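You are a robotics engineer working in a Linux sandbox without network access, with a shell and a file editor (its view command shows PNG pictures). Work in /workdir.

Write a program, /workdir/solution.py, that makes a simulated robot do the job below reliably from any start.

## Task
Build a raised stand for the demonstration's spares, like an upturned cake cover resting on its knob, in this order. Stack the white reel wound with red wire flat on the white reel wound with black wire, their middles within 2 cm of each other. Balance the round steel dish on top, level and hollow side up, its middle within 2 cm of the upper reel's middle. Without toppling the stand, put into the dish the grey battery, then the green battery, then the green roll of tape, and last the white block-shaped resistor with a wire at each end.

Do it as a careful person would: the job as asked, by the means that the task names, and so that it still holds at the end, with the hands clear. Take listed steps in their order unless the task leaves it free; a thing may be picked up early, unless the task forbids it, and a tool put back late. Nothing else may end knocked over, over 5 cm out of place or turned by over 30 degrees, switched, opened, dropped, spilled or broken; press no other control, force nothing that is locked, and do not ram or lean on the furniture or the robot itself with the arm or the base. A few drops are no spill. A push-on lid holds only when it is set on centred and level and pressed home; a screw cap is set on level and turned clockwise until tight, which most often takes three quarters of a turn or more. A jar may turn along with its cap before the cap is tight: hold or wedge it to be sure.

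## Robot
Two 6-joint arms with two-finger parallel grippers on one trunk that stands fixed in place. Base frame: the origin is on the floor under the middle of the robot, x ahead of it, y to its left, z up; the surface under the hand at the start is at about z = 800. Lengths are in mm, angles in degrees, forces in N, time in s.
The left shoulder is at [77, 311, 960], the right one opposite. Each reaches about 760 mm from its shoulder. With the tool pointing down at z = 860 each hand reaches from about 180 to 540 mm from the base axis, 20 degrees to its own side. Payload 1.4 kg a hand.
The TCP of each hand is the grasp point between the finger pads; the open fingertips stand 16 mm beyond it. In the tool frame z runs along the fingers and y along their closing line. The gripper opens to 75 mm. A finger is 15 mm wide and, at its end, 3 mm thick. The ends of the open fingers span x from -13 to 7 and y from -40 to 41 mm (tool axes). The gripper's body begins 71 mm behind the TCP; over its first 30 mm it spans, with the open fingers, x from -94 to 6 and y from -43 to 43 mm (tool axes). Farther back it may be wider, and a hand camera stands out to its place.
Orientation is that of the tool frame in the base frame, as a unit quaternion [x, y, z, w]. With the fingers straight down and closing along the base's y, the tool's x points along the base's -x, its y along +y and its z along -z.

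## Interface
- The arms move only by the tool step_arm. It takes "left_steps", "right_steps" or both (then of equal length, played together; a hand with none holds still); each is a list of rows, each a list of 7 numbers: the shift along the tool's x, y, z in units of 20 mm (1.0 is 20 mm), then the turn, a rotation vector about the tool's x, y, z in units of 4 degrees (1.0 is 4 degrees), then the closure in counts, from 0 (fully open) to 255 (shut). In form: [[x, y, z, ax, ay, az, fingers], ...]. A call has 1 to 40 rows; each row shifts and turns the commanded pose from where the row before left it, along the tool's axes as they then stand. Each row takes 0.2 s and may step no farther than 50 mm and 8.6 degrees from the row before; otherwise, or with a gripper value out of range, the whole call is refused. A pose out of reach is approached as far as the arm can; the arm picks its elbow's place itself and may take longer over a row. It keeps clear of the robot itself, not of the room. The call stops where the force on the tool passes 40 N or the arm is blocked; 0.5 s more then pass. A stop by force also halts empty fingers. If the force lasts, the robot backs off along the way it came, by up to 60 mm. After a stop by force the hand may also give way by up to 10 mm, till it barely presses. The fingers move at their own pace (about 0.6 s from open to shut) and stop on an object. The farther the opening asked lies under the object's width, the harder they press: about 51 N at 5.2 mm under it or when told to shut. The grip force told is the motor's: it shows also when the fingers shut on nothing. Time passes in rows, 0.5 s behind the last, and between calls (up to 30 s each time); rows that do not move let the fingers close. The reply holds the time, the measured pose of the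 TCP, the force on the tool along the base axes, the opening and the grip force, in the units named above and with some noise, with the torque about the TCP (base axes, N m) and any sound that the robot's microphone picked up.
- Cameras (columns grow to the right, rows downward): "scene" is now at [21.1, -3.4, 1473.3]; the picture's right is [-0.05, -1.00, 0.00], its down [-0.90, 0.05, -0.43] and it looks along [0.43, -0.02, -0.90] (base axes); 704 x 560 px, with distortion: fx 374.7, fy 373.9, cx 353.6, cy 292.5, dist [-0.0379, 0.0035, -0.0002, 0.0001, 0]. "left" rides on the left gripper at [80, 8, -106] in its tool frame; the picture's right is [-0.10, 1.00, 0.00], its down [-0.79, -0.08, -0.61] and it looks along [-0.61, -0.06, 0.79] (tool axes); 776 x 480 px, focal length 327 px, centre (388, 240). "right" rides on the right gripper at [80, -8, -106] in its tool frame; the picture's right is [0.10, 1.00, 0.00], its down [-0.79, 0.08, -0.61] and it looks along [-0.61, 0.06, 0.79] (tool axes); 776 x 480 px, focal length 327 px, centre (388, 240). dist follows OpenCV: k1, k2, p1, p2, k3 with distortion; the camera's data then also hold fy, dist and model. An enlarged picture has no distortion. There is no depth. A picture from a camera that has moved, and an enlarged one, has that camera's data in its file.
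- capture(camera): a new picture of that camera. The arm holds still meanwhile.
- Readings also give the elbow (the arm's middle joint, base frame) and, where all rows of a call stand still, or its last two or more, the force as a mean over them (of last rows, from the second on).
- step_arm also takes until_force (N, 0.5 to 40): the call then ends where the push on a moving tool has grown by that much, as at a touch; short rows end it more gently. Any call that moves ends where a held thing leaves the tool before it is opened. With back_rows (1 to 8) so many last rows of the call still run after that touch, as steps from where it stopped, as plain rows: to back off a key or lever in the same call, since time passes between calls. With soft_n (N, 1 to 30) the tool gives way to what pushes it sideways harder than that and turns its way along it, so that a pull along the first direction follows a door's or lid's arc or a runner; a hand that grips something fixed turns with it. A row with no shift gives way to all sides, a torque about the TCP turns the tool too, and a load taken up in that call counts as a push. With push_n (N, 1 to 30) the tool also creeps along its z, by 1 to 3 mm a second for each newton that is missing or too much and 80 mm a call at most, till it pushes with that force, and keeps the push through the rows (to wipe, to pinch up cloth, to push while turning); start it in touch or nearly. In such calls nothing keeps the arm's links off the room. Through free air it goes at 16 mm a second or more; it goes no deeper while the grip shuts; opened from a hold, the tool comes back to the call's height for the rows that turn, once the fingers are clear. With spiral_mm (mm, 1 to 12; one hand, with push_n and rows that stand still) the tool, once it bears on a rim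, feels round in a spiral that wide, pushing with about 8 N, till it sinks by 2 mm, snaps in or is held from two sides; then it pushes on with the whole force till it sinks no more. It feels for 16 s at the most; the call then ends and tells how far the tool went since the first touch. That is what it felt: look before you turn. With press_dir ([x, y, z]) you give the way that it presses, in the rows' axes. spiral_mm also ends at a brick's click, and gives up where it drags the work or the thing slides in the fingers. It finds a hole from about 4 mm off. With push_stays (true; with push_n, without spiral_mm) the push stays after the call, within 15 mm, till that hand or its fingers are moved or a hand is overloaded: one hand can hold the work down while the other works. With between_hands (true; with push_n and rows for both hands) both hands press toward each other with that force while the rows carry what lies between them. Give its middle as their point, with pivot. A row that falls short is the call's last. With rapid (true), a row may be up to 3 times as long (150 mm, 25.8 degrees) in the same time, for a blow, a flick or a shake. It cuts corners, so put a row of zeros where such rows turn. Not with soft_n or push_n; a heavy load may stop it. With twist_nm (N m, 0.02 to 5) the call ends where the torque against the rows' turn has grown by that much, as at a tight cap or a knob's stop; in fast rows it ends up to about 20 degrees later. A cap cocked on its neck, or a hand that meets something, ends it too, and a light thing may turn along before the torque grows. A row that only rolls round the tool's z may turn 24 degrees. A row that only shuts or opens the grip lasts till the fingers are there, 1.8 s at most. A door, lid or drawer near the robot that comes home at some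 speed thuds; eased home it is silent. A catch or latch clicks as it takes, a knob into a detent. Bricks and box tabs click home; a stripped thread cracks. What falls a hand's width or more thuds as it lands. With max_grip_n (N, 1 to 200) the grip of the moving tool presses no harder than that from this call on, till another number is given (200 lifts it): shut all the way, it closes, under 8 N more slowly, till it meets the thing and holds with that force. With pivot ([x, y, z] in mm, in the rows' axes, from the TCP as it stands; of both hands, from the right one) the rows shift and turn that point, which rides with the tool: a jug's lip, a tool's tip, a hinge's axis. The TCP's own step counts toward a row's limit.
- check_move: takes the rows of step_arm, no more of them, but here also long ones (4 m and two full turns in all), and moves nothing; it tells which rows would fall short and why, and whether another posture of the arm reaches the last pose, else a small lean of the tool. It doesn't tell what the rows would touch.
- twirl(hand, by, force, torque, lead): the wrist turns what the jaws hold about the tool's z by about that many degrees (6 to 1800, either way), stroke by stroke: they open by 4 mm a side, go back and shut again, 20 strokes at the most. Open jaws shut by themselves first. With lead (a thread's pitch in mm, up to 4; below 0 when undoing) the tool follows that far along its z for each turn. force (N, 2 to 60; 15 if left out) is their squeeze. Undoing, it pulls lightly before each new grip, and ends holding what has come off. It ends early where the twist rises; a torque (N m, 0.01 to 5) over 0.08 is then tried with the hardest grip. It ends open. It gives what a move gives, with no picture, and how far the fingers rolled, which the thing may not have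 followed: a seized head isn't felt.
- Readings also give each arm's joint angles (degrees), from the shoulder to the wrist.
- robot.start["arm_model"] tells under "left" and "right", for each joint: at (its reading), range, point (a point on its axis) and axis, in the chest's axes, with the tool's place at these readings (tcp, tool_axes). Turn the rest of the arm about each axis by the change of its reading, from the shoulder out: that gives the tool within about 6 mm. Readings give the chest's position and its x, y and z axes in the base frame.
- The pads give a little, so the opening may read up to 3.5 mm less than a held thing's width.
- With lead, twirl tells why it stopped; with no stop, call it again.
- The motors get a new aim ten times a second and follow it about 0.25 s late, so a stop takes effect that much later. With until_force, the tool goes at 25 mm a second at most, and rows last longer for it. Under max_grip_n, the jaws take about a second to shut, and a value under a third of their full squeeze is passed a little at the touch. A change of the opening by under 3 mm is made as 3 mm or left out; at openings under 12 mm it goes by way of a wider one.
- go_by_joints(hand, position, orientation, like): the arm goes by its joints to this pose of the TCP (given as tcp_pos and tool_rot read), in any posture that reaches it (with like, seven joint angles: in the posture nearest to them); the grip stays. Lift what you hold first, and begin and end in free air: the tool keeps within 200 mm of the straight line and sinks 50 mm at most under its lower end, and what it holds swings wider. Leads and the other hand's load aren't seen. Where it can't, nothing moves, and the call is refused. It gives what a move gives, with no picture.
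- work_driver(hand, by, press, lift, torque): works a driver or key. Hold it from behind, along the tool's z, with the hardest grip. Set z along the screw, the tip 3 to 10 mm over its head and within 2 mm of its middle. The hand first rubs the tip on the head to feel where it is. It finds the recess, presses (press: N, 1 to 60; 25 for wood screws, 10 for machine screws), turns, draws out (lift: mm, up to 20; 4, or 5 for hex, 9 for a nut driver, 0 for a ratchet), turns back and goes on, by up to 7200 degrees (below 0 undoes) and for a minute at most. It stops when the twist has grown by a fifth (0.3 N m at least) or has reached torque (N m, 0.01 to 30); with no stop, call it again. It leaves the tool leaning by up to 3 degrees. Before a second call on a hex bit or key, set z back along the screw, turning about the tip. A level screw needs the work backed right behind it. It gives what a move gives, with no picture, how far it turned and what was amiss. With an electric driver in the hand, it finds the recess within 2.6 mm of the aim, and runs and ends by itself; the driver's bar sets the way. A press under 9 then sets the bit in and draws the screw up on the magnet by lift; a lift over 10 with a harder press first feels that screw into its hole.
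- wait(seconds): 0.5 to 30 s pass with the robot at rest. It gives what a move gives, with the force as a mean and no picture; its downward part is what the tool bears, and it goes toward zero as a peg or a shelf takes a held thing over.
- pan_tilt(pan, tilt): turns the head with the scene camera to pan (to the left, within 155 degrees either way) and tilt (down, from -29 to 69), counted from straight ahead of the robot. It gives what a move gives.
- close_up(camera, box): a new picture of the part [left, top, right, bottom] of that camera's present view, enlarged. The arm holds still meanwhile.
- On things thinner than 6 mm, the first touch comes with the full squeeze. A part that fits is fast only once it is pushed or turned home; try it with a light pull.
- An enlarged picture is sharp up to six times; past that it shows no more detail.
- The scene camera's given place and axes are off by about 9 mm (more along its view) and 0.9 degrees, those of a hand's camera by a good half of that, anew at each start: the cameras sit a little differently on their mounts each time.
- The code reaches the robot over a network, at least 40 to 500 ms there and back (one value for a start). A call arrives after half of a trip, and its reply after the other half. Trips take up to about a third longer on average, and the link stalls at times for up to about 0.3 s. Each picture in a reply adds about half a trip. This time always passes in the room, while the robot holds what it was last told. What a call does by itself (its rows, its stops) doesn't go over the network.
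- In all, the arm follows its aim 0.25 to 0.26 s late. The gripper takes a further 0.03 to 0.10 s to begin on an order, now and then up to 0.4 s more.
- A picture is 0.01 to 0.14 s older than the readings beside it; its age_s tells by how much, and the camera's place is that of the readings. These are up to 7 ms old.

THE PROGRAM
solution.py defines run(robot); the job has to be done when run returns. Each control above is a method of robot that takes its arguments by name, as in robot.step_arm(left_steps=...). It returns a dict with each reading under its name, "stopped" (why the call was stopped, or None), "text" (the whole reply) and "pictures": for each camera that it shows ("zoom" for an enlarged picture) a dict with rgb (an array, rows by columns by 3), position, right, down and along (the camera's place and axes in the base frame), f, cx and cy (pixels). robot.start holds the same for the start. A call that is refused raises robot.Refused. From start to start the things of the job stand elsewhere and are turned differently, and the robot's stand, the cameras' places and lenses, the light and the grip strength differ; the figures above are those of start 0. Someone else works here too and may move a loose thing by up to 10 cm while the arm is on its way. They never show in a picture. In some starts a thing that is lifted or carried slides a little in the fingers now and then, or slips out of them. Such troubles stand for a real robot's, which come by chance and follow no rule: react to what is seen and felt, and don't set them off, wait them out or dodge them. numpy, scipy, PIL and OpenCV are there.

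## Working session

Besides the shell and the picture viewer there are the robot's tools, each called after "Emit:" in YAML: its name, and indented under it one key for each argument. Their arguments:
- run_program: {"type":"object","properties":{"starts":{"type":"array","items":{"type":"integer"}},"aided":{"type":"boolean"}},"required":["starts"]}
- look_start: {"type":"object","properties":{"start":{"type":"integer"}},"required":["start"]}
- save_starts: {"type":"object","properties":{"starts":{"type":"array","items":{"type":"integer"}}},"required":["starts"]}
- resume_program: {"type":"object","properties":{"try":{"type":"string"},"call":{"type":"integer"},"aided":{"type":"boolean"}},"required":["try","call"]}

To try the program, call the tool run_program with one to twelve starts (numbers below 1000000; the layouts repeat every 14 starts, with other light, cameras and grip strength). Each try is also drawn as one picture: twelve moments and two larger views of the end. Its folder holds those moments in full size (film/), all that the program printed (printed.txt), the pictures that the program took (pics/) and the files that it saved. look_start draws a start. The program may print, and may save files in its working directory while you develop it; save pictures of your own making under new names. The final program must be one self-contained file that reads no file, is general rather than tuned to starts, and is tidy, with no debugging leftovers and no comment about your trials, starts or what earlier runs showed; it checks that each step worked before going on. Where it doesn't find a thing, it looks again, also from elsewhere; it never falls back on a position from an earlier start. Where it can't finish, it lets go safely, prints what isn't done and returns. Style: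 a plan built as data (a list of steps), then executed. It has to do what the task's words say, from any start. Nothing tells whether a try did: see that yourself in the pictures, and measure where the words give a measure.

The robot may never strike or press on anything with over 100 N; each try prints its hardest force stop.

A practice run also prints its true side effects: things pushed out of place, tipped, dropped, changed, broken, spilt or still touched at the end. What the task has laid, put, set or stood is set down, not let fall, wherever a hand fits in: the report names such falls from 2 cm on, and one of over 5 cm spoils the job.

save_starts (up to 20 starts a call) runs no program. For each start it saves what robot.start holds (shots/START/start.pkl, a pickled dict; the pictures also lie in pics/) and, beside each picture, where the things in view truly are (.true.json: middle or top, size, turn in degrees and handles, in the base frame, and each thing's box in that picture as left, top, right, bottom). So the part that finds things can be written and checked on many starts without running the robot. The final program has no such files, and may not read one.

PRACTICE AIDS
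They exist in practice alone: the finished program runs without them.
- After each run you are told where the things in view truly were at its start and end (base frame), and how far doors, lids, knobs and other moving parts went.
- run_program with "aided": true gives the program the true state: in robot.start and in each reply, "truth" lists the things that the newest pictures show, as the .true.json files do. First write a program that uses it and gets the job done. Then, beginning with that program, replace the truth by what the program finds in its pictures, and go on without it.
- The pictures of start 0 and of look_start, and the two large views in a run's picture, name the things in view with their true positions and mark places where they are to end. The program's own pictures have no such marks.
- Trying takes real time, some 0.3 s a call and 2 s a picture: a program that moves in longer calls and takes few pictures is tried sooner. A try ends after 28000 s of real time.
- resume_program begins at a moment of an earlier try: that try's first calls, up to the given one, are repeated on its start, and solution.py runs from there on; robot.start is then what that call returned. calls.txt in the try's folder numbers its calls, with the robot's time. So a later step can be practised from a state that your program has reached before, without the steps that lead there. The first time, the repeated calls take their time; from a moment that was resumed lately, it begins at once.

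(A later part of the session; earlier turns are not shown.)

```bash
        for lean in (10, 20, 30):
            for sign in (1, -1):
                axes = tool_axes(0, lean, -sign * DISH_SLOPE)
                pad = np.array([0, sign * 69.5, 30])
                yield Grip(Pose(pad - axes @ (TIP + 10 * up_the_pad), axes), 3, 28, 32, abs(lean - 17) / 10)
        return
    width = 2 * shape.half[1]
    wide = min(width + 18, FULL_OPENING)
    tip_gap = 5 if shape.round else 1.5
    for lean in (10, 16, 22, 28, 34, 40):
        for side in (0,) if shape.round else (0, -7, 7, -13, 13):
            axes = tool_axes(0, lean, side)
            tool = Pose(shape.height / 2 * UP - axes @ TIP, axes)
            depth = (lowest_tip(tool, wide) - tip_gap) / (axes @ up_the_pad)[2]
            if depth > (0.5 if shape is RESISTOR else 1.5) or side == 0:
                cost = abs(lean - 20) / 12 + abs(side) / 4
                yield Grip(tool.moved(-depth * axes @ up_the_pad), width, wide, wide if shape is REEL else width + 6, cost)


def yaws_about(outward, step=15):
    return [outward + turned for turned in range(-105, 106, step)]


def crowding(room, wanted, least):
    """The cost of having less room than wanted."""
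    return np.inf if room < least else 6 * (max(0, wanted - room) / (wanted - least)) ** 2


@dataclass
class Spot:
    """A pose to leave a thing in, and what speaks against it."""
    pose: Pose
    cost: float = 0.0


def rest_on(spot, name, in_hand, opening):
    """The tool's pose that rests a held thing in a spot, with the opened fingertips no lower than it."""
    shape = SHAPES[name]
    tool = spot @ in_hand.inverse()
    foot = spot(shape.height / 2 * UP)[2] - shape.height / 2
    return tool.moved(UP * max(0, foot + 0.5 - lowest_tip(tool, opening)))


class Planner:
    """Finds the hand, the grip and the turn of the wrist that leave the most room and reach to spare."""

    def __init__(self, bench):
        self.bench = bench

    def hand_room(self, tool, opening, but):
        """Room round a hand that comes down to this pose from above."""
        points = hand_points(opening)
        swept = np.vstack([lifted(tool, rise)(points) for rise in (0, 3, 12, 25, 40, 60, 80)])
        above_bench = swept[len(FINGER) * 2:len(points), 2].min() - TABLE
        return min(self.bench.room(swept, but), above_bench)

    def wall_room(self, tool, opening):
        """Room between the fingers and the wall of the dish."""
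        dish = self.bench.things["dish"]
        x, y, z = dish.inverse()(tool(hand_points(opening))).T
        wall = DISH_INNER + (z - DISH_FLOOR) * 7 / 28
        return np.hypot(wall - np.hypot(x, y), np.maximum(z - DISH.height, 0)).min() * np.sign(
            (wall - np.hypot(x, y))[z < DISH.height].min(initial=1))

    def cost(self, arm, tool, opening, name, into_dish=False):
        if into_dish:
            cost = crowding(self.wall_room(tool, opening), 14, 5)
            cost += crowding(self.hand_room(tool, opening, [name, "dish"]), 5, 0.5) / 2 if cost < np.inf else 0
        else:
            cost = crowding(self.hand_room(tool, opening, [name]), 16, 4)
        if cost < np.inf:
            cost += arm.strain(tool.moved(12 * UP))
        if cost < np.inf and (name == "dish" or into_dish):
            cost += arm.strain(tool.moved(45 * UP))
        if cost < np.inf:
            cost += min(crowding(self.bench.room_over_clutter(tool(hand_points(opening))), 15, 0), 6)
        return cost

    def take_at(self, arm, name, grip):
        """The cheapest way to use this grip on a thing: the cost, and the thing's frame for it."""
        pose = self.bench.things[name]
        yaws = np.array(yaws_about(bearing(pose.p - arm.chain.base))) - pose.yaw if SHAPES[name].round else (0, 180)
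        frames = [pose @ Pose(R=turn(UP * yaw)) for yaw in yaws]
        return min(((self.cost(arm, frame @ grip.tool, grip.wide, name) + grip.cost, frame) for frame in frames),
                   key=lambda option: option[0])

    def leave_at(self, arm, name, grip, spots, support):
        """The cheapest of the spots for a thing held with this grip."""
        best = (np.inf, None)
        for spot in sorted(spots, key=lambda spot: spot.cost)[:600]:
            if spot.cost >= best[0]:
                break
            tool = rest_on(spot.pose, name, grip.tool.inverse(), grip.loose)
            cost = spot.cost + self.cost(arm, tool, grip.loose, name, support == "dish")
            best = min(best, (cost, spot), key=lambda option: option[0])
        return best

    def choose(self, name, support):
        """The arm, grip and frame for taking a thing to its support; None if there is no way."""
        options = [(*self.take_at(arm, name, grip), arm, grip) for arm in self.bench.arms
                   if length((self.bench.things[name].p - arm.chain.base)[:2]) < 720 for grip in grips(SHAPES[name])]
        best, spots = (np.inf, None), {}
        for cost, frame, arm, grip in sorted(options, key=lambda option: option[0]):
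            if cost >= best[0]:
                break
            if arm not in spots:
                spots[arm] = self.spots(arm, name, support)
            cost += self.leave_at(arm, name, grip, spots[arm], support)[0]
            best = min(best, (cost, (arm, grip, frame)), key=lambda option: option[0])
        return best[1]

    def spots(self, arm, name, support):
        """Where a thing may be left: in the dish, on another thing or, with no support, aside on the bench."""
        if support == "dish":
            return self.in_dish(arm, name)
        return self.on_top(arm, support) if support else self.aside(arm, name)

    def on_top(self, arm, support):
        place = self.bench.things[support].p + SHAPES[support].height * UP
        return [Spot(Pose(place, turn(UP * yaw))) for yaw in yaws_about(bearing(place - arm.chain.base))]

    def aside(self, arm, name):
        """Bare spots of the bench that are clear of the stand and handy for the hand nearest to it."""
        bench, found = self.bench, []
        stand = bench.things.get("black reel", bench.things[name]).p
        builder = min(bench.arms, key=lambda arm: length(stand - arm.chain.base))
        for place in np.c_[bench.bare, np.full(len(bench.bare), TABLE)][::7]:
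            reaches = [length((place - one.chain.base)[:2]) for one in (arm, builder)]
            clear = bench.room(place[None], [name]) > SHAPES[name].reach + 35
            if clear and length((place - stand)[:2]) > 165 and 270 < min(reaches):
                cost = length(place - bench.things[name].p) / 100 + max(0, max(reaches) - 450) / 20
                found.append(Spot(Pose(place, turn(UP * bearing(place - arm.chain.base))), cost))
        return found

    def seat_cost(self, name, place, outward):
        """How far a place in the dish is from one that leaves room for the spares yet to come."""
        bench = self.bench
        batteries = [bench.things[other].p - bench.things["dish"].p for other in SPARES[:2]
                     if other != name and bench.in_dish(other)]
        side = heading(bearing(batteries[0]) if batteries else outward - 125)
        if SHAPES[name] is RESISTOR:
            return 0
        if SHAPES[name] is TAPE:
            return min(length(place - sign * TAPE_SEAT * np.cross(UP, side)) for sign in (1, -1)) / 4
        return length(place - BATTERY_SEAT * side * (-1 if batteries else 1)) / 4

    def in_dish(self, arm, name):
        """Spots on the dish's floor and, should that be too full, on the tape."""
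        bench, shape, found = self.bench, SHAPES[name], []
        dish, skin, axis = bench.things["dish"], shape.skin, Pose(shape.height / 2 * UP)
        outward = bearing(dish.p - arm.chain.base)
        for place in block(*[np.arange(-48, 49, 3.0)] * 2, (0,)):
            along = outward + wrapped(2 * (bearing(place) + 90 - outward)) / 2
            if length(place) + shape.half[1] > DISH_INNER - 3:
                continue
            for yaw in yaws_about(outward, 21) if shape.round else (along - 15, along, along + 15):
                pose = Pose(dish.p + place + DISH_FLOOR * UP, turn(UP * yaw))
                points = pose(skin)
                cost = crowding(DISH_INNER - np.hypot(*(points - dish.p)[:, :2].T).max(), 9, 3) / 2
                if cost < np.inf:
                    cost += crowding(bench.room(points, but=[name, "dish"]), 6, 0.5) + self.seat_cost(name, place, outward)
                    rolls = (0,) if shape is TAPE or shape is RESISTOR else (0, -10, 10, -20, 20)
                    found += [Spot(pose @ axis @ Pose(R=turn((roll, 0, 0))) @ axis.inverse(), cost + abs(roll) / 20)
                              for roll in rolls if cost < np.inf]
        if name != "tape" and bench.in_dish("tape"):
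            found += [Spot(spot.pose, 12) for spot in self.on_top(arm, "tape")]
        return found
E
cat > src/h_job.py <<'E'


# ---------------------------------------------------------------- the job

@dataclass(frozen=True)
class Step:
    """Bring a thing to its support: onto a reel, into the dish or, with none, out of the dish's way."""
    thing: str
    support: str = None

    def __str__(self):
        if self.support is None:
            return f"move the {self.thing} clear of the stand"
        return f"put the {self.thing} {'into' if self.support == 'dish' else 'on'} the {self.support}"


def make_plan():
    return [Step("red reel", "black reel"),
            *[Step(spare) for spare in SPARES],
            Step("dish", "red reel"),
            *[Step(spare, "dish") for spare in SPARES]]


TRIES = 6
CENTRED = 13.0


class Job:
    """The moves that the plan's steps are made of, and the checks on them."""

    def __init__(self, robot):
        self.robot = robot
        self.arms = [Arm(robot, side) for side in ("left", "right")]
        for arm in self.arms:
            arm.park()
        self.bench = Bench(robot, self.arms)
        self.eyes = Eyes(robot, self.bench)
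        self.planner = Planner(self.bench)
        self.bench.survey()

    def is_done(self, step):
        bench = self.bench
        if step.support == "dish":
            return bench.in_dish(step.thing)
        if step.support:
            return bench.rests_on(step.thing, step.support, CENTRED)
        return bench.rests_on("dish", "red reel", 30) or not self.in_the_way(step.thing)

    def in_the_way(self, name):
        """Whether the raised dish would leave too little room to take a spare."""
        things = self.bench.things
        if not {name, "red reel"} <= things.keys() or self.bench.in_dish(name):
            return False
        raised = Pose(things["red reel"].p + REEL.height * UP)
        if length((things[name].p - raised.p)[:2]) > 220:
            return False
        self.bench.things = {**things, "dish": raised}
        cost = min(self.planner.take_at(arm, name, grip)[0] for arm in self.arms for grip in grips(SHAPES[name]))
        self.bench.things = things
        return cost > 4

    def carry_out(self, step):
        for name in filter(None, (step.thing, step.support)):
            if name not in self.bench.things:
                self.look_around(name)
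        support = step.support
        choice = self.planner.choose(step.thing, support)
        if choice is None and support:
            choice, support = self.planner.choose(step.thing, None), None
        if choice is None:
            raise Trouble(f"no hand can get at the {step.thing}")
        arm, grip, frame = choice
        spots = self.planner.spots(arm, step.thing, support)
        spot = self.planner.leave_at(arm, step.thing, grip, spots, support)[1].pose
        self.take(arm, step.thing, grip, frame)
        self.leave(arm, spot, support)

    def clear_hands(self):
        """Put back whatever a hand still holds, and park both."""
        for arm in self.arms:
            if arm.load and self.holds(arm):
                arm.go(arm.within_reach(lifted(arm.pose, 20)), speed=60)
                self.leave(arm, arm.load.home, None)
            elif arm.load:
                self.bench.things[arm.load.name] = arm.load.home
                arm.load = None
            arm.park()

    def look_around(self, name):
        """Search for a thing with the hands' cameras, from several places."""
        for arm in sorted(self.arms, key=lambda arm: arm.side != ("right" if name in SPARES else "left")):
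            self.get_bearings(arm)
            inward = -np.sign(arm.chain.base[1])
            for swing, yaw in ((40, 40), (20, 70), (0, 0), (-30, -30)):
                place = arm.chain.base * (1, 1, 0) + 380 * heading(inward * swing) + (TABLE + 130) * UP
                self.travel(arm, Pose(place, tool_axes(inward * yaw, 5)))
                if self.eyes.look_for(arm, name):
                    arm.park()
                    return
            arm.park()
        raise Trouble(f"the {name} is nowhere to be seen")

    def travel(self, arm, goal):
        """Go to a pose over the things in between, no higher than it takes to clear them."""
        start, goal = arm.pose, arm.within_reach(goal)
        shape = hand_points(arm.aperture if arm.aperture else arm.opening)
        if arm.load:
            shape = np.vstack([shape, arm.load.in_hand(arm.load.shape.skin)])
        margin = 20 if arm.load else 35
        for level in np.arange(min(start.p[2], goal.p[2]), TABLE + 220, 10):
            ends = [arm.within_reach(pose.moved(UP * max(0, level - pose.p[2]))) for pose in (start, goal)]
            points = np.vstack([between(*ends, share, arm.chain.base)(shape) for share in np.linspace(0, 1, 25)])
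            if min(self.bench.room(points), self.bench.room_over_clutter(points, 45)) > margin:
                break
        way = [pose for pose, end in zip(ends, (start, goal)) if pose.p[2] > end.p[2] + 1]
        arm.go(*way, goal, speed=100 if arm.load else 160)

    def get_bearings(self, arm):
        """A first look from high up, at several things at once."""
        if arm.sighted and arm.mount_known:
            return
        base = arm.chain.base
        near = sorted((pose.p for pose in self.bench.things.values()), key=lambda p: length((p - base)[:2]))[:3]
        way = (np.mean(near, 0) - base) * (1, 1, 0) if near else 400 * heading(0)
        for turned in (0, 15, -15):
            place = np.r_[(base + way * min(1 - 40 / length(way), 400 / length(way)))[:2], TABLE + 160]
            self.travel(arm, Pose(place, tool_axes(bearing(way) + turned, 10)))
            if len(self.eyes.sight(arm)) > (1 if turned == 0 else 0) and arm.mount_known:
                return
        raise Trouble(f"the {arm.side} hand can't make out where it is")

    def holds(self, arm):
        width = arm.load.grip.width
        return max(width - 5, 0.8) < arm.opening < width + 4

    def check_hold(self, arm):
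        if not self.holds(arm):
            raise Trouble(f"the {arm.load.name} isn't in the hand")

    def take(self, arm, name, grip, frame):
        """Bring the open hand round a thing, looking again on the way down, and lift it."""
        bench, shape = self.bench, SHAPES[name]
        self.get_bearings(arm)
        planned = bench.things[name]

        def thing():
            change = bench.things[name].minus(planned)
            return frame.moved(change[:3], UP * change[5])

        arm.aperture = grip.wide
        self.travel(arm, lifted(frame @ grip.tool, 65))
        for rise in (shape.height / 2 + 18, 5, 0):
            if name not in self.eyes.sight(arm, name) and rise:
                arm.go(arm.within_reach(lifted(thing() @ grip.tool, 65)))
                raise Trouble(f"the {name} isn't where it was")
            touched = arm.settle(arm.within_reach(lifted(thing() @ grip.tool, rise)), 2.0 if rise > 5 else 1.2)
            if touched:
                break
        above = lowest_tip(arm.pose, arm.opening) - TABLE
        if touched and above < 8:
            arm.learn(arm.pose.moved(-above * UP))
        elif touched:
            arm.go(arm.within_reach(lifted(thing() @ grip.tool, 65)))
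            raise Trouble(f"a finger met something at the {name}")
        in_hand = arm.pose.inverse() @ thing()
        if shape is not DISH:
            middle = grip.tool.inverse()(shape.height / 2 * UP)
            in_hand = grip.tool.inverse().moved((in_hand(shape.height / 2 * UP) - middle) * (1, 0, 1))
        arm.load = Load(name, in_hand, grip, thing())
        del bench.things[name]
        bench.carried.add(name)
        arm.grip(0, force=200 if shape is DISH else 40)
        self.check_hold(arm)
        arm.go(arm.within_reach(arm.pose.moved((40 if shape is DISH else 30) * UP)), speed=50)
        self.check_hold(arm)
        self.eyes.sight(arm)

    def leave(self, arm, spot, support):
        """Carry the held thing to a spot, lower it there under the camera's eye, and let go."""
        bench, load = self.bench, arm.load
        anchor = bench.things.get(support)
        gap = 4.0 if support == "dish" else 0.5

        def place():
            return spot.moved(bench.things[support].p - anchor.p) if support else spot

        def target(rise):
            tool = rest_on(place(), load.name, load.in_hand, load.grip.loose).moved(gap * UP)
            return arm.within_reach(tool.moved(rise * UP) if load.shape is DISH else lifted(tool, rise))

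        heights = (60, 35, 15, 5, 0) if support == "dish" else (38, 20, 8, 0)
        self.travel(arm, target(heights[0]))
        for rise in heights[1:]:
            self.check_hold(arm)
            seen = self.eyes.sight(arm, support if load.shape is not DISH else None)
            if load.shape is DISH:
                self.eyes.watch_dish(arm)
            elif support and support not in seen and (rise == heights[1] or support == "dish"):
                raise Trouble(f"the {support} isn't where it was")
            if arm.settle(target(rise), 2.0 if rise > 8 else 1.5):
                break
        self.check_hold(arm)
        bench.things[load.name] = place()
        arm.grip(load.grip.loose)
        arm.load = None
        arm.glide(arm.command.moved(lifted(arm.pose, 30).p - arm.pose.p))
        arm.go(arm.within_reach(lifted(arm.pose, 45)), speed=80)


def run(robot):
    plan, job = make_plan(), Job(robot)
    tries = dict.fromkeys(plan, 0)
    while step := next((step for step in plan if not job.is_done(step)), None):
        if tries[step] == TRIES:
            break
        tries[step] += 1
        try:
            job.carry_out(step)
        except (Trouble, robot.Refused) as trouble:
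            print(f"Trying to {step}: {trouble}")
        job.clear_hands()
        job.bench.survey()
    left = [step for step in plan if step.support and not job.is_done(step)]
    print("Not done: " + "; ".join(map(str, left)) if left else "The stand is built and the spares are in the dish.")
E
python3 - <<'E'
s=open('/workdir/dev/hook.py').read()
i=s.index("def _wrap("); j=s.index("_run=run")
s=s[:i]+'''def _wrap(cls,name,after):
    if not hasattr(cls,name): return
    f=getattr(cls,name)
    def g(self,*a,**k):
        arm=self if cls is Arm else (a[0] if a and isinstance(a[0],Arm) else None)
        pre=arm.pose if arm else None; ih=arm.load.in_hand if arm and arm.load else None
        t=time.process_time(); r=f(self,*a,**k); after(self,a,r,pre,ih,time.process_time()-t); return r
    setattr(cls,name,g)
def _mid(n,p): return p(SHAPES[n].height/2*UP)
def _rel(s,arm,w):
    T=_T['truth']; n=arm.load.name
    if w in T and n in T and w in s.bench.things:
        return f" RELERR {_mid(n,arm.pose@arm.load.in_hand)-_mid(w,s.bench.things[w])-np.array(T[n]['centre'])+T[w]['centre']}"
    return ''
def _sight(s,a,r,pre,ih,dt):
    arm=a[0]; w=a[1] if len(a)>1 else None
    o=f"  sight {arm.side} {w} fix {arm.pose.minus(pre)} [{_T.pop('marks','')}]"
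    if arm.load:
        at=arm.pose@arm.load.in_hand; o+=f" load {_T.pop('load',0):.2f} d{arm.load.in_hand.minus(ih)} at {_mid(arm.load.name,at)} tilt {at.tilt:.1f} {_tr(arm.load.name)}"+_rel(s,arm,w)
    _p(o)
_wrap(Eyes,'sight',_sight)
_wrap(Eyes,'align',lambda s,a,r,*_: _T.update(marks=' '.join(f"{n[:5]}:{r[n].match:.1f}" if n in r else f"!{n[:5]}" for n in a[1])))
_wrap(Eyes,'measure_load',lambda s,a,r,*_: _T.update(load=r))
_wrap(Eyes,'watch_dish',lambda s,a,r,pre,ih,dt: _p(f'  watch {r:.2f}',a[0].pose.minus(pre),_mid('dish',a[0].pose@ih),f"tilt {(a[0].pose@ih).tilt:.1f}",_tr('dish'),_rel(s,a[0],'red reel')))
def _map(s,a,r,*_):
    _p('SURVEY',f'{_[-1]:.1f}s')
    for n,p in s.things.items():
        old=_T.setdefault('shown',{}).get(n)
        if old is None or length(old-p.p)>2.5: _T['shown'][n]=p.p; _p('  map',n,_mid(n,p),f'yaw {p.yaw:.0f} tilt {p.tilt:.1f}',_tr(n))
    if len(s.things)<7: _p('  MISSING',set(SHAPES)-set(s.things))
    _LOG.append(('map',{},{'things':{n:(p.p,p.R) for n,p in s.things.items()},'head_error':(s.head_error.p,s.head_error.R) if s.head_error else None}))
_wrap(Bench,'survey',_map)
_wrap(Arm,'settle',lambda s,a,r,pre,ih,dt: _p('  settle','TOUCH' if r else '',pre.minus(a[0])[:3],'->',s.pose.minus(a[0]),'lead',s.command.minus(s.reading)[:3]) if r or length(s.pose.minus(a[0])[:3])>a[1]+.5 or _VERBOSE else 0)
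_wrap(Arm,'grip',lambda s,a,r,pre,ih,dt: _p('  grip',s.side,a,s.opening,'moved',s.pose.minus(pre)[:3],_tr(s.load.name) if s.load else ''))
def _axes(R): t=turn_of(turn(-UP*tool_yaw(R))@R@DOWN); return f"yaw {wrapped(tool_yaw(R)):.0f} lean {-t[1]:.0f} side {t[0]:.0f}"
_wrap(Planner,'choose',lambda s,a,r,pre,ih,dt: _p('CHOOSE',a,None if r is None else (r[0].side,_axes((r[2]@r[1].tool).R),f"room {s.hand_room(r[2]@r[1].tool,r[1].wide,[a[0]]):.0f}"),f'{dt:.1f}s'))
_leave=Job.leave
def _l(s,arm,spot,support):
    n=arm.load.name; tool=rest_on(spot,n,arm.load.in_hand,arm.load.grip.loose)
    _p('LEAVE',n,support,_mid(n,spot)-(s.bench.things[support].p if support else 0),_axes(tool.R),f"wall {s.planner.wall_room(tool,arm.load.grip.loose):.0f} room {s.planner.hand_room(tool,arm.load.grip.loose,['dish']):.0f}" if support=='dish' else '')
    return _leave(s,arm,spot,support)
Job.leave=_l
_VERBOSE=False
'''+s[j:]
s=s.replace('''z{t['foot_top_z'][0]:.0f} tilt''','''tilt''')
open('/workdir/dev/hook.py','w').write(s)
E
./build
```

```text
1473 solution.py
```

Emit:
run_program:
  starts: [0]
  aided: true

```text
start 0: the program ran to its end; ended at 794 s after 615 calls; force stops 0; side effects: none; picture: runs/008_start0/film.png
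truly, at the start (base frame, mm): red reel of hook-up wire middle [477.0, 265.0, 812.0], turned -150.0 degrees; black reel of hook-up wire middle [454.0, 7.0, 812.0], turned 18.0 degrees; steel parts dish middle [430.0, 130.0, 821.0], turned -90.0 degrees; green penlight cell middle [335.0, -314.0, 807.0], turned 136.0 degrees; insulating tape middle [507.0, -126.0, 809.0], turned -50.0 degrees; cement power resistor middle [359.0, -188.0, 804.0], turned -11.0 degrees; calculator clear key middle [591.0, -141.0, 816.0], slid to -0.0 (shut 0.0, open 2.0); calculator zero key middle [591.0, -164.0, 816.0], slid to -0.0 (shut 0.0, open 2.0); calculator equals key middle [591.0, -187.0, 816.0], slid to -0.0 (shut 0.0, open 2.0); calculator plus key middle [591.0, -210.0, 816.0], slid to -0.0 (shut 0.0, open 2.0); calculator one key middle [614.0, -141.0, 816.0], slid to -0.0 (shut 0.0, open 2.0); calculator two key middle [614.0, -164.0, 816.0], slid to -0.0 (shut 0.0, open 2.0); calculator three key middle [614.0, -187.0, 816.0], slid to -0.0 (shut 0.0, open 2.0); calculator minus key middle [614.0, -210.0, 816.0], slid to -0.0 (shut 0.0, open 2.0)
truly, at the end (base frame, mm): black reel of hook-up wire middle [454.0, 7.0, 812.0], turned 18.0 degrees; steel parts dish middle [454.0, 6.0, 869.0], turned -103.0 degrees; grey penlight cell middle [458.0, -31.0, 869.0], turned -160.0 degrees; green penlight cell middle [451.0, 40.0, 869.0], turned -160.0 degrees; insulating tape middle [363.0, 172.0, 809.0], turned -72.0 degrees; cement power resistor middle [359.0, -188.0, 804.0], turned -11.0 degrees
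truly, parts that move: calculator clear key slides from 0 (shut) to 2 (open) mm: -0 at the start, -0 to -0 on the way, -0 at the end; calculator zero key slides from 0 (shut) to 2 (open) mm: -0 at the start, -0 to -0 on the way, -0 at the end; calculator equals key slides from 0 (shut) to 2 (open) mm: -0 at the start, -0 to -0 on the way, -0 at the end; calculator plus key slides from 0 (shut) to 2 (open) mm: -0 at the start, -0 to -0 on the way, -0 at the end; calculator one key slides from 0 (shut) to 2 (open) mm: -0 at the start, -0 to -0 on the way, -0 at the end; calculator two key slides from 0 (shut) to 2 (open) mm: -0 at the start, -0 to -0 on the way, -0 at the end; calculator three key slides from 0 (shut) to 2 (open) mm: -0 at the start, -0 to -0 on the way, -0 at the end; calculator minus key slides from 0 (shut) to 2 (open) mm: -0 at the start, -0 to -0 on the way, -0 at the end
0. 0. 0. 0.] [] load 1.00 d[ 0.1 -0.  -0.1 -0.  -0.   0. ] at [369.7 171.6 830.7] tilt 0.4 | true [362.0, 173.0, 830.0] tilt 0 yaw -72.0
[602 780s]   sight left None fix [0. 0. 0. 0. 0. 0.] [] load 1.00 d[ 0.  0. -0. -0.  0.  0.] at [369.7 170.6 818.5] tilt 0.0 | true [362.0, 172.0, 818.0] tilt 0 yaw -72.0
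[605 784s]   grip left (68,) 68.0 moved [-0.9  0.3 -2. ] | true [363.0, 172.0, 809.0] tilt 0 yaw -72.0
[615 793s] SURVEY 0.4s
[615 793s]   map tape [370.1 169.3 809.5] yaw -23 tilt 0.0 | true [363.0, 172.0, 809.0] tilt 0 yaw -72.0
Not done: put the tape into the dish; put the resistor into the dish
dish | true [454.0, 6.0, 869.0] tilt 0 yaw -103.0
red reel | true [455.0, 6.0, 836.0] tilt 0 yaw -167.0
black reel | true [454.0, 7.0, 812.0] tilt 0 yaw 18.0
tape | true [363.0, 172.0, 809.0] tilt 0 yaw -72.0
green battery | true [451.0, 40.0, 869.0] tilt 9 yaw -160.0
grey battery | true [458.0, -31.0, 869.0] tilt 10 yaw -160.0
resistor | true [359.0, -188.0, 804.0] tilt 0 yaw -11.0



                                                                                                                                                                                                                                                                                                                                                                                                                                                                                                                                                                                                                                                                                                                                                                                                                                                                                                                                                                                                                                                                                                                                                                                                                                                                                                                                                                                                                                                                                                                                                            
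.
```

```bash
cd /workdir && cut -c1-250 runs/008_start0/printed.txt | head -125
```

```text
[16 10s] SURVEY 5.7s
[16 10s]   map dish [436.6 126.8 821. ] yaw 0 tilt 0.0 | true [430.0, 130.0, 821.0] tilt 0 yaw -90.0
[16 10s]   map red reel [484.9 260.3 812. ] yaw 0 tilt 0.0 | true [477.0, 265.0, 812.0] tilt 0 yaw -150.0
[16 10s]   map black reel [458.5   3.8 812. ] yaw 0 tilt 0.0 | true [454.0, 7.0, 812.0] tilt 0 yaw 18.0
[16 10s]   map tape [ 509.6 -129.3  809.5] yaw 0 tilt 0.0 | true [507.0, -126.0, 809.0] tilt 0 yaw -50.0
[16 10s]   map green battery [ 335.8 -313.8  807. ] yaw 135 tilt 0.0 | true [335.0, -314.0, 807.0] tilt 0 yaw 136.0
[16 10s]   map grey battery [ 545.7 -269.   807. ] yaw 89 tilt 0.0 | true [545.0, -266.0, 807.0] tilt 0 yaw -90.0
[16 10s]   map resistor [ 361.2 -188.9  804.5] yaw 168 tilt 0.0 | true [359.0, -188.0, 804.0] tilt 0 yaw -11.0
[16 10s] CHOOSE ('red reel', 'black reel') ('left', 'yaw -20 lean 22 side -0', 'room 19') 0.7s
[18 23s]   sight left None fix [ 7.2 -3.3 -0.4  1.4 -1.2 -1.2] [dish:0.9 red r:1.0 black:1.0 tape:1.0]
[20 26s]   sight left red reel fix [-1.4 -4.2  0.2 -0.2  0.3 -0.3] [dish:0.9 red r:0.9 black:0.7]
[23 28s]   sight left red reel fix [-0.2 -0.7  0.8  0.2 -0.1 -0.1] [dish:0.8 red r:1.0]
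[26 31s]   sight left red reel fix [0.1 0.2 1.  0.  0.  0.1] [dish:0.7 red r:1.0]
[28 34s]   grip left (0,) 52.4 moved [-0.5 -0.2 -1. ] | true [477.0, 265.0, 812.0] tilt 0 yaw -150.0
[30 36s]   sight left None fix [-0.2  0.3 -1.2  0.1  0.1 -0. ] [dish:0.8] load 0.88 d[-0.1  0.3 -0.8 -0.3 -1.4 -0.1] at [480.1 260.9 831.6] tilt 0.2 | true [473.0, 265.0, 832.0] tilt 1 yaw -150.0
[30 36s] LEAVE red reel black reel [ 0.  0. 36.] yaw -37 lean 21 side -0 
[32 42s]   sight left black reel fix [2.7 4.2 0.3 0.3 0.  0.5] [black:1.0 !green !grey  resis:1.0] load 0.81 d[ 0.   0.1 -0.1 -0.  -0.1  0. ] at [460.6   9.2 878. ] tilt 0.3 | true [458.0, 12.0, 878.0] tilt 1 yaw -166.0 RELERR [-1.3  1.2 -0. ]
[36 46s]   sight left black reel fix [ 0.1  0.2 -0.1  0.1 -0.1  0. ] [!green resis:1.0] load 0.87 d[ 0.  -0.  -0.1  0.  -0.1 -0. ] at [457.5   3.9 854.5] tilt 0.4 | true [455.0, 7.0, 854.0] tilt 2 yaw -166.0 RELERR [-1.4  0.8  0.5]
[39 48s]   sight left black reel fix [-0.  -0.1  0.2 -0.  -0.  -0. ] [!green resis:1.0] load 0.85 d[ 0.  0. -0.  0.  0.  0.] at [457.7   2.4 844.5] tilt 0.2 | true [455.0, 6.0, 844.0] tilt 1 yaw -167.0 RELERR [-1.3  0.3  0.5]
[42 52s]   grip left (72,) 72.4 moved [ 0.8 -0.8  0.2] | true [455.0, 6.0, 836.0] tilt 0 yaw -167.0
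[55 62s] SURVEY 0.6s
[55 62s]   map red reel [459.3   3.2 836. ] yaw 0 tilt 0.0 | true [455.0, 6.0, 836.0] tilt 0 yaw -167.0
[55 62s] CHOOSE ('dish', 'red reel') ('left', 'yaw -16 lean 21 side -17', 'room 69') 0.5s
[57 69s]   sight left dish fix [-0.1 -2.9 -0.8 -0.6 -0.3 -0.2] [dish:0.9 red r:0.9]
[60 72s]   sight left dish fix [ 0.3 -0.4  0.1 -0.   0.1  0.1] [dish:0.9 red r:0.9]
[63 75s]   sight left dish fix [ 0.1 -0.5  0.8 -0.1 -0.   0. ] [dish:0.9 red r:1.0]
[70 83s]   grip left (0,) 3.1 moved [ 1.  -2.4  1.1] | true [427.0, 130.0, 822.0] tilt 2 yaw -94.0
[72 84s]   sight left None fix [-0.4  0.4 -1.   0.3  0.1 -0. ] [red r:1.0 tape:0.8] load 0.88 d[ 3.   1.1  0.5  0.6 -1.   2.8] at [427.  129.1 841.6] tilt 1.6 | true [419.0, 136.0, 842.0] tilt 2 yaw -94.0
[72 84s] LEAVE dish red reel [ 0.  0. 45.] yaw -25 lean 19 side -17 
[74 88s]   sight left None fix [ 0.8  0.4 -0.7  0.3 -0.2  0.2] [resis:1.0] load 0.84 d[ 0.4  0.9 -0.7  0.1  0.5  1. ] at [456.2  12.3 894.5] tilt 2.9 | true [452.0, 20.0, 897.0] tilt 3 yaw -103.0
[75 88s]   watch 0.82 [1.  4.7 1.8 0.1 0.2 0. ] [457.1  17.  896.2] tilt 3.1 | true [452.0, 20.0, 897.0] tilt 3 yaw -103.0  RELERR [ 0.9 -0.2 -0.8]
[81 95s]   settle  [-0.9 12.6 10.1] -> [-0.5 -0.1 -4.5  0.1  0.4  0. ] lead [ 3.5 -8.8 20.5]
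[82 95s]   sight left None fix [-0.5 -0.3 -0.2  0.1  0.  -0.2] [resis:1.0] load 0.85 d[ 0.1 -1.1  1.4 -0.1 -0.1 -0.7] at [457.8   1.5 883.7] tilt 0.6 | true [453.0, 6.0, 884.0] tilt 1 yaw -103.0
[83 95s]   watch 0.86 [-0.5  1.5  1.   0.3 -0.1  0. ] [457.3   3.1 884.4] tilt 0.6 | true [453.0, 6.0, 884.0] tilt 1 yaw -103.0  RELERR [ 0.  -0.2  0.4]
[85 97s]   sight left None fix [-0.4 -0.7  0.5 -0.2  0.1 -0.1] [resis:1.0] load 0.86 d[ 0.  -0.3  0.4  0.   0.1  0.1] at [459.5   1.5 878.7] tilt 0.6 | true [455.0, 5.0, 878.0] tilt 0 yaw -103.0
[86 97s]   watch 0.86 [-0.8  0.5  0.3  0.2  0.   0. ] [458.7   2.  878.7] tilt 0.5 | true [455.0, 5.0, 878.0] tilt 1 yaw -103.0  RELERR [-0.5 -0.2  0.7]
[90 102s]   grip left (32,) 32.0 moved [ 0.3 -4.3  1.9] | true [454.0, 6.0, 869.0] tilt 0 yaw -103.0
[102 111s] SURVEY 0.4s
[102 111s]   map dish [458.    2.5 869. ] yaw 0 tilt 0.0 | true [454.0, 6.0, 869.0] tilt 0 yaw -103.0
[102 111s] CHOOSE ('grey battery', 'dish') ('right', 'yaw 89 lean 22 side 0', 'room 64') 5.5s
[104 123s]   sight right None fix [ 1.   1.2  3.2 -0.2 -1.9 -1.4] [dish:1.0 !tape !grey  resis:1.0]
[106 128s]   sight right grey battery fix [-1.9 -4.5 -5.6 -0.1 -1.1  0.3] [tape:1.0 grey :0.9 resis:1.0]
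[109 131s]   sight right grey battery fix [ 0.4 -0.9 -0.9 -0.2  0.1 -0.1] [grey :0.8 resis:1.0]
[112 134s]   sight right grey battery fix [ 0.3 -0.2 -0.  -0.  -0.  -0. ] [grey :0.8 resis:1.0]
[114 137s]   grip right (0,) 12.9 moved [-0.1  0.3 -1.7] | true [546.0, -266.0, 807.0] tilt 0 yaw -90.0
[116 139s]   sight right None fix [ 0.1  0.1 -0.1 -0.   0.  -0.1] [resis:1.0] load 0.81 d[ 0.6  0.   0.9 -0.   3.8  0. ] at [ 542.1 -266.8  823.2] tilt 4.1 | true [541.0, -266.0, 826.0] tilt 2 yaw -90.0
[116 139s] LEAVE grey battery dish [  3. -36.  18.] yaw 20 lean 26 side -10 wall 13 room 12
[118 144s]   sight right dish fix [ 0.3  4.9  0.1 -0.5  0.9  0.5] [dish:1.0 tape:1.0] load 0.86 d[-0.4  0.1 -1.5 -0.1 -1.7  0.1] at [456.2 -20.4 933.3] tilt 9.7 | true [450.0, -18.0, 935.0] tilt 10 yaw -159.0 RELERR [ 2.4  1.8 -1.7]
[121 147s]   sight right dish fix [-0.8  1.7  0.1  0.   0.   0.2] [dish:1.0 tape:1.0] load 0.90 d[-0.7 -0.   1.1 -0.  -0.9 -0.1] at [459.3 -26.6 905.6] tilt 10.2 | true [452.0, -24.0, 908.0] tilt 10 yaw -159.0 RELERR [ 3.5  2.1 -2.4]
[124 150s]   sight right dish fix [-0.1  0.1  0.6 -0.   0.   0. ] [!dish tape:1.0] load 0.95 d[-1.3  0.2  1.2 -0.2 -1.4  0.2] at [460.7 -32.2 885.1] tilt 9.7 | true [453.0, -30.0, 888.0] tilt 10 yaw -160.0 RELERR [ 3.9  2.6 -2.9]
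Trying to put the grey battery into the dish: the dish isn't where it was
[125 152s] LEAVE grey battery None [ 545.5 -266.5  807. ] yaw 90 lean 22 side -0 
[127 157s]   sight right None fix [-1.3 -0.1 -2.1 -0.4 -0.1  0.2] [resis:1.0] load 0.90 d[ 0.2  0.1  0.  -0.1 -0.5 -0.1] at [ 544.3 -266.5  848. ] tilt 0.6 | true [543.0, -272.0, 854.0] tilt 2 yaw -90.0
[130 160s]   sight right None fix [ 0.   0.1 -0.1 -0.  -0.  -0. ] [resis:1.0] load 0.95 d[ 1.2 -0.   0.8  0.   3.9 -0.1] at [ 544.5 -266.9  825.2] tilt 3.8 | true [544.0, -272.0, 832.0] tilt 1 yaw -90.0
[137 167s]   sight right None fix [ 0.2 -0.1 -0.6 -0.1 -0.1 -0. ] [resis:1.0] load 0.86 d[-0.3  0.4 -0.1 -0.2  1.2  0.8] at [ 545.5 -266.2  816.8] tilt 1.4 | true [545.0, -272.0, 824.0] tilt 3 yaw -90.0
[141 172s]   grip right (20,) 20.1 moved [-0.1 -0.1 -0.4] | true [543.0, -273.0, 807.0] tilt 27 yaw -90.0
[153 184s] SURVEY 0.4s
[153 184s]   map grey battery [ 543.6 -266.6  807. ] yaw 89 tilt 0.0 | true [543.0, -273.0, 807.0] tilt 27 yaw -90.0
[153 184s] CHOOSE ('grey battery', 'dish') ('right', 'yaw 89 lean 22 side -0', 'room 64') 6.5s
[155 200s]   sight right grey battery fix [-0.7  0.2 -0.3 -0.   0.1  0.1] [grey :0.7 resis:1.0]
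[162 207s]   sight right grey battery fix [-0.1  0.9  0.6  0.1 -0.2  0.2] [grey :0.8 resis:1.0]
[169 214s]   sight right grey battery fix [ 0.2  0.8  0.9  0.1 -0.2  0.1] [grey :0.8 resis:1.0]
[174 221s]   grip right (0,) 12.9 moved [-0.1 -0.1 -0.6] | true [544.0, -273.0, 807.0] tilt 23 yaw -91.0
[176 223s]   sight right None fix [-0.  -0.  -0.2 -0.  -0.   0. ] [resis:1.0] load 0.75 d[ 0.6  0.3  0.2 -0.2  3.5  0.7] at [ 540.6 -270.2  826.4] tilt 4.0 | true [540.0, -273.0, 827.0] tilt 22 yaw -91.0
[176 223s] LEAVE grey battery dish [  3. -36.  18.] yaw 20 lean 25 side -10 wall 13 room 12
[178 228s]   sight right dish fix [ 3.4 -1.3  1.4  0.1  0.7 -0.7] [dish:1.0 tape:1.0] load 0.81 d[-0.8 -0.2  1.2  0.1 -1.5 -0.3] at [461.8 -26.9 934.1] tilt 9.8 | true [457.0, -24.0, 935.0] tilt 33 yaw -160.0 RELERR [ 1.3  1.2 -0.9]
[182 232s]   sight right dish fix [ 0.3  0.4  0.6  0.  -0.1  0.1] [dish:1.0 tape:1.0] load 0.90 d[-0.7 -0.   1.9 -0.1 -0.2 -0.5] at [460.8 -26.9 903.9] tilt 10.0 | true [455.0, -24.0, 906.0] tilt 33 yaw -160.0 RELERR [ 2.4  1.4 -2.1]
[185 235s]   sight right dish fix [-0.7  1.1  0.2  0.1  0.2  0.2] [!dish tape:1.0] load 0.95 d[-1.2  0.1  1.3 -0.  -1.3  0.3] at [458.9 -30.1 884.1] tilt 10.1 | true [452.0, -27.0, 886.0] tilt 33 yaw -160.0 RELERR [ 3.6  1.2 -1.9]
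Trying to put the grey battery into the dish: the dish isn't where it was
[186 237s] LEAVE grey battery None [ 543.5 -270.2  807. ] yaw 90 lean 23 side -0 
[188 242s]   sight right None fix [-1.  -0.4 -2.8 -0.5 -0.3  0.2] [resis:1.0] load 0.90 d[-0.1  0.1  0.2 -0.2 -0.9 -0. ] at [ 544.3 -272.3  849.2] tilt 0.9 | true [543.0, -277.0, 855.0] tilt 25 yaw -90.0
[191 245s]   sight right None fix [-0.2 -0.2 -0.3 -0.1  0.   0.1] [resis:1.0] load 0.95 d[ 0.1  0.   0.3 -0.   0.6 -0. ] at [ 542.6 -270.5  827.4] tilt 0.5 | true [542.0, -277.0, 834.0] tilt 24 yaw -90.0
[193 247s]   sight right None fix [ 0.1  0.2  0.2  0.   0.  -0. ] [resis:1.0] load 0.79 d[-0.5  0.  -0.2 -0.   1.6 -0. ] at [ 542.8 -270.5  816.5] tilt 2.0 | true [542.0, -276.0, 822.0] tilt 24 yaw -90.0
[196 250s]   grip right (20,) 20.1 moved [-0.9 -0.3 -3.1] | true [543.0, -275.0, 807.0] tilt 29 yaw -90.0
[209 262s] SURVEY 2.0s
[209 262s]   map grey battery [ 543.4 -281.6  807. ] yaw 89 tilt 0.0 | true [543.0, -275.0, 807.0] tilt 27 yaw -90.0
[209 262s] CHOOSE ('grey battery', 'dish') ('right', 'yaw 89 lean 22 side 0', 'room 64') 6.0s
[211 279s]   sight right grey battery fix [-0.3 -0.9 -1.3 -0.3  0.3 -0.2] [grey :0.8 resis:1.0]
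[218 287s]   sight right grey battery fix [ 0.2 -0.8  0.1  0.   0.3 -0.2] [grey :0.8 resis:1.0]
[221 290s]   sight right grey battery fix [-0.  -0.4  0.  -0.  -0.   0. ] [grey :0.6 resis:1.0]
[226 297s]   grip right (0,) 12.9 moved [-0.4  0.1  0.1] | true [544.0, -275.0, 807.0] tilt 27 yaw -89.0
[228 298s]   sight right None fix [ 0.1  0.2  0.   0.  -0.1 -0. ] [resis:1.0] load 0.75 d[ -4.9   0.3  -0.7  -0.3 -14.9   0.7] at [ 539.9 -275.2  828.8] tilt 15.2 | true [539.0, -275.0, 827.0] tilt 25 yaw -89.0
[228 298s] LEAVE grey battery dish [  3. -36.  18.] yaw 20 lean 7 side -10 wall 12 room 12
[230 303s]   sight right dish fix [-1.   0.   1.3  0.6  0.1 -0.3] [dish:1.0 tape:1.0] load 0.81 d[ 0.2 -0.4  1.2  0.4 -0.2 -0.8] at [457.3 -25.6 935.1] tilt 11.6 | true [453.0, -23.0, 930.0] tilt 33 yaw -160.0 RELERR [0.4 1.3 5.1]
[234 308s]   sight right dish fix [-0.8  0.8 -0.2  0.1  0.1  0.1] [dish:1.0 tape:1.0] load 0.86 d[-0.6 -0.   1.3  0.  -0.5 -0.1] at [461.1 -25.  904. ] tilt 10.5 | true [456.0, -23.0, 900.0] tilt 35 yaw -161.0 RELERR [0.6 2.  4. ]
[237 310s]   sight right dish fix [-0.2 -0.  -0.4 -0.   0.  -0. ] [dish:1.0 tape:1.0] load 0.86 d[-1.3 -0.   1.9  0.   1.1  0.1] at [462.7 -31.  882.3] tilt 9.5 | true [456.0, -29.0, 880.0] tilt 37 yaw -161.0 RELERR [2.3 1.9 2.3]
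[242 315s]   sight right dish fix [ 0.2  0.5  0.4  0.1 -0.   0.1] [!dish tape:1.0] load 0.82 d[ 1.   0.2  1.2 -0.2 -0.8  0.1] at [461.  -32.6 875.4] tilt 9.7 | true [455.0, -30.0, 875.0] tilt 35 yaw -160.0 RELERR [1.6 1.3 0.4]
Trying to put the grey battery into the dish: the dish isn't where it was
[243 316s] LEAVE grey battery None [ 543.8 -277.5  807. ] yaw 90 lean 7 side -0 
[245 322s]   sight right None fix [-0.9 -0.4 -1.6 -0.2  0.   0.2] [resis:1.0] load 1.00 d[ 0.4 -0.   2.6  0.   5.1  0.4] at [ 542.8 -278.4  846.8] tilt 5.4 | true [543.0, -280.0, 854.0] tilt 28 yaw -90.0
[248 325s]   sight right None fix [-0.1 -0.1 -0.3 -0.1 -0.   0. ] [resis:1.0] load 1.00 d[-0.4  0.   0.7 -0.  -0.1  0. ] at [ 543.7 -277.   825.4] tilt 0.7 | true [544.0, -280.0, 833.0] tilt 27 yaw -89.0
[250 327s]   sight right None fix [ 0.2  0.4  0.2  0.1  0.  -0.1] [resis:1.0] load 0.77 d[ 0.1 -0.2  0.1  0.2 -0.  -0.2] at [ 543.  -277.2  816.2] tilt 0.2 | true [544.0, -280.0, 824.0] tilt 27 yaw -89.0
[252 329s]   grip right (20,) 20.1 moved [-0.1 -0.  -0.3] | true [544.0, -280.0, 807.0] tilt 27 yaw -89.0
[264 341s] SURVEY 0.4s
[264 341s] CHOOSE ('grey battery', 'dish') ('right', 'yaw 90 lean 22 side -0', 'room 64') 6.4s
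[266 357s]   sight right grey battery fix [ 0.2 -1.7  0.7  0.2 -0.6  0.3] [tape:1.0 grey :0.8 resis:1.0]
[269 360s]   sight right grey battery fix [ 1.3 -1.6  0.8  0.3 -0.1 -0.2] [tape:0.9 grey :0.8 resis:1.0]
[275 366s]   sight right grey battery fix [ 0.2  0.2  0.3 -0.  -0.2  0.1] [grey :0.8 resis:1.0]
[278 371s]   grip right (0,) 12.9 moved [ 0. -0. -0.] | true [545.0, -280.0, 807.0] tilt 26 yaw -89.0
[280 372s]   sight right None fix [ 0.2  0.1 -0.1 -0.  -0.  -0.1] [resis:1.0] load 0.68 d[ -4.9   0.2  -0.7  -0.2 -17.2   0. ] at [ 543.2 -280.1  829.7] tilt 17.0 | true [541.0, -280.0, 827.0] tilt 25 yaw -89.0
[280 372s] LEAVE grey battery dish [  3. -36.  18.] yaw 20 lean 5 side -10 wall 12 room 12
[282 378s]   sight right dish fix [-1.7  0.9  0.2 -0.4  0.3 -0.5] [dish:1.0 tape:1.0] load 0.91 d[ 0.4  0.1  0.8 -0.1 -0.5  0. ] at [458.  -24.3 932.2] tilt 13.6 | true [452.0, -22.0, 930.0] tilt 34 yaw -162.0 RELERR [2.2 1.9 2.2]
[286 382s]   sight right dish fix [-0.6  1.1 -0.2  0.1 -0.1  0.1] [dish:1.0 tape:1.0] load 0.87 d[-0.4  0.   1.  -0.   0.   0. ] at [459.6 -26.5 903.3] tilt 11.5 | true [453.0, -25.0, 902.0] tilt 35 yaw -162.0 RELERR [2.4 2.9 1.3]
[291 386s]   sight right dish fix [-0.5 -0.2 -0.4 -0.   0.1 -0.1] [dish:1.0 tape:1.0] load 0.95 d[-0.1 -0.   1.5 -0.   2.5  0.1] at [462.3 -31.2 884.1] tilt 9.0 | true [455.0, -30.0, 884.0] tilt 37 yaw -162.0 RELERR [3.2 2.9 0.1]
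[294 389s]   sight right dish fix [ 0.1  0.2  0.4  0.  -0.   0.1] [!dish tape:1.0] load 0.86 d[-1.   0.1 -0.7 -0.1 -3.   0. ] at [461.6 -32.3 877.2] tilt 10.5 | true [454.0, -31.0, 876.0] tilt 37 yaw -162.0 RELERR [3.5 2.8 1.2]
Trying to put the grey battery into the dish: the dish isn't where it was
[295 390s] LEAVE grey battery None [ 545.8 -281.1  807. ] yaw 91 lean 4 side -1 
[297 396s]   sight right None fix [ 0.6 -1.1 -0.7 -0.3  0.2 -0.1] [green:0.9 resis:1.0] load 0.87 d[ 0.7  0.1  0.5 -0.1  0.8 -0. ] at [ 545.3 -283.7  847.8] tilt 1.3 | true [545.0, -286.0, 851.0] tilt 33 yaw -89.0
[300 399s]   sight right None fix [ 0.  -0.  -0.2 -0.  -0.   0. ] [resis:1.0] load 0.83 d[ 5.  -0.5  1.1  0.6 17.7 -0.3] at [ 546.  -284.1  824.5] tilt 17.7 | true [546.0, -283.0, 829.0] tilt 32 yaw -89.0
[307 407s]   sight right None fix [-0.  -0.1 -0.4 -0.1 -0.1  0.1] [resis:1.0] load 0.67 d[-0.1  0.2 -0.6 -0.2  1.5  0.3] at [ 546.7 -281.7  816.8] tilt 1.7 | true [547.0, -282.0, 822.0] tilt 28 yaw -88.0
[310 411s]   grip right (20,) 20.1 moved [-0.1  0.1 -0.3] | true [548.0, -283.0, 807.0] tilt 9 yaw -89.0
[322 422s] SURVEY 0.4s
[322 422s]   map grey battery [ 548.4 -284.6  807. ] yaw 90 tilt 0.0 | true [548.0, -283.0, 807.0] tilt 9 yaw -89.0
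[322 422s] CHOOSE ('grey battery', 'dish') ('right', 'yaw 90 lean 22 side 0', 'room 64') 6.3s
[324 438s]   sight right grey battery fix [-1.   0.3 -0.  -0.  -0.1  0.4] [grey :0.8 resis:1.0]
[327 442s]   sight right grey battery fix [ 0.6 -0.8 -0.4 -0.1  0.1 -0.2] [grey :0.8 resis:1.0]
[330 444s]   sight right grey battery fix [ 0.2 -0.   0.4  0.  -0.1  0. ] [grey :0.7 resis:1.0]
[336 452s]   grip right (0,) 12.9 moved [-0.1 -0.  -0. ] | true [549.0, -283.0, 807.0] tilt 8 yaw -89.0
[338 454s]   sight right None fix [ 0.1  0.1 -0.1 -0.  -0.1 -0. ] [resis:1.0] load 0.75 d[2.2 0.  1.3 0.1 7.7 0.4] at [ 545.8 -285.7  825.3] tilt 7.7 | true [545.0, -283.0, 827.0] tilt 7 yaw -89.0
[338 454s] LEAVE grey battery dish [  3. -36.  18.] yaw 20 lean 30 side -10 wall 12 room 12
[340 459s]   sight right dish fix [ 3.1  3.   4.6 -0.1  0.3  0.1] [dish:1.0 tape:1.0] load 0.70 d[-1.1 -0.4  1.2  0.2 -0.1 -0.7] at [461.9 -23.5 936.1] tilt 10.1 | true [459.0, -19.0, 936.0] tilt 18 yaw -157.0 RELERR [-0.9 -0.3  0.1]
[347 466s]   sight right dish fix [-0.4  1.2  0.  -0.1  0.1  0.2] [dish:0.9 tape:1.0] load 0.71 d[-0.  -0.1  0.4  0.1 -0.9 -0.1] at [459.2 -26.7 905.7] tilt 10.0 | true [456.0, -22.0, 906.0] tilt 18 yaw -158.0 RELERR [-0.7 -0.3 -0.3]
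[351 470s]   sight right dish fix [-0.1  0.2  0.8  0.   0.   0. ] [dish:0.9 tape:1.0] load 0.71 d[-1.1  0.  -0.1 -0.1 -3.6 -0.3] at [461.  -31.7 885.1] tilt 10.6 | true [458.0, -28.0, 885.0] tilt 18 yaw -159.0 RELERR [-0.9  0.5  0.1]
[354 473s]   sight right dish fix [ 0.1 -0.  -0.4  0.   0.1  0. ] [dish:0.9 tape:1.0] load 0.81 d[-0.3  0.2  0.1 -0.1  0.1  0.2] at [461.2 -33.4 874.3] tilt 10.0 | true [458.0, -30.0, 874.0] tilt 17 yaw -160.0 RELERR [-0.7  0.6  0.3]
[359 479s]   grip right (20,) 20.1 moved [ 0.  -0.1 -0.2] | true [458.0, -32.0, 869.0] tilt 9 yaw -160.0
```

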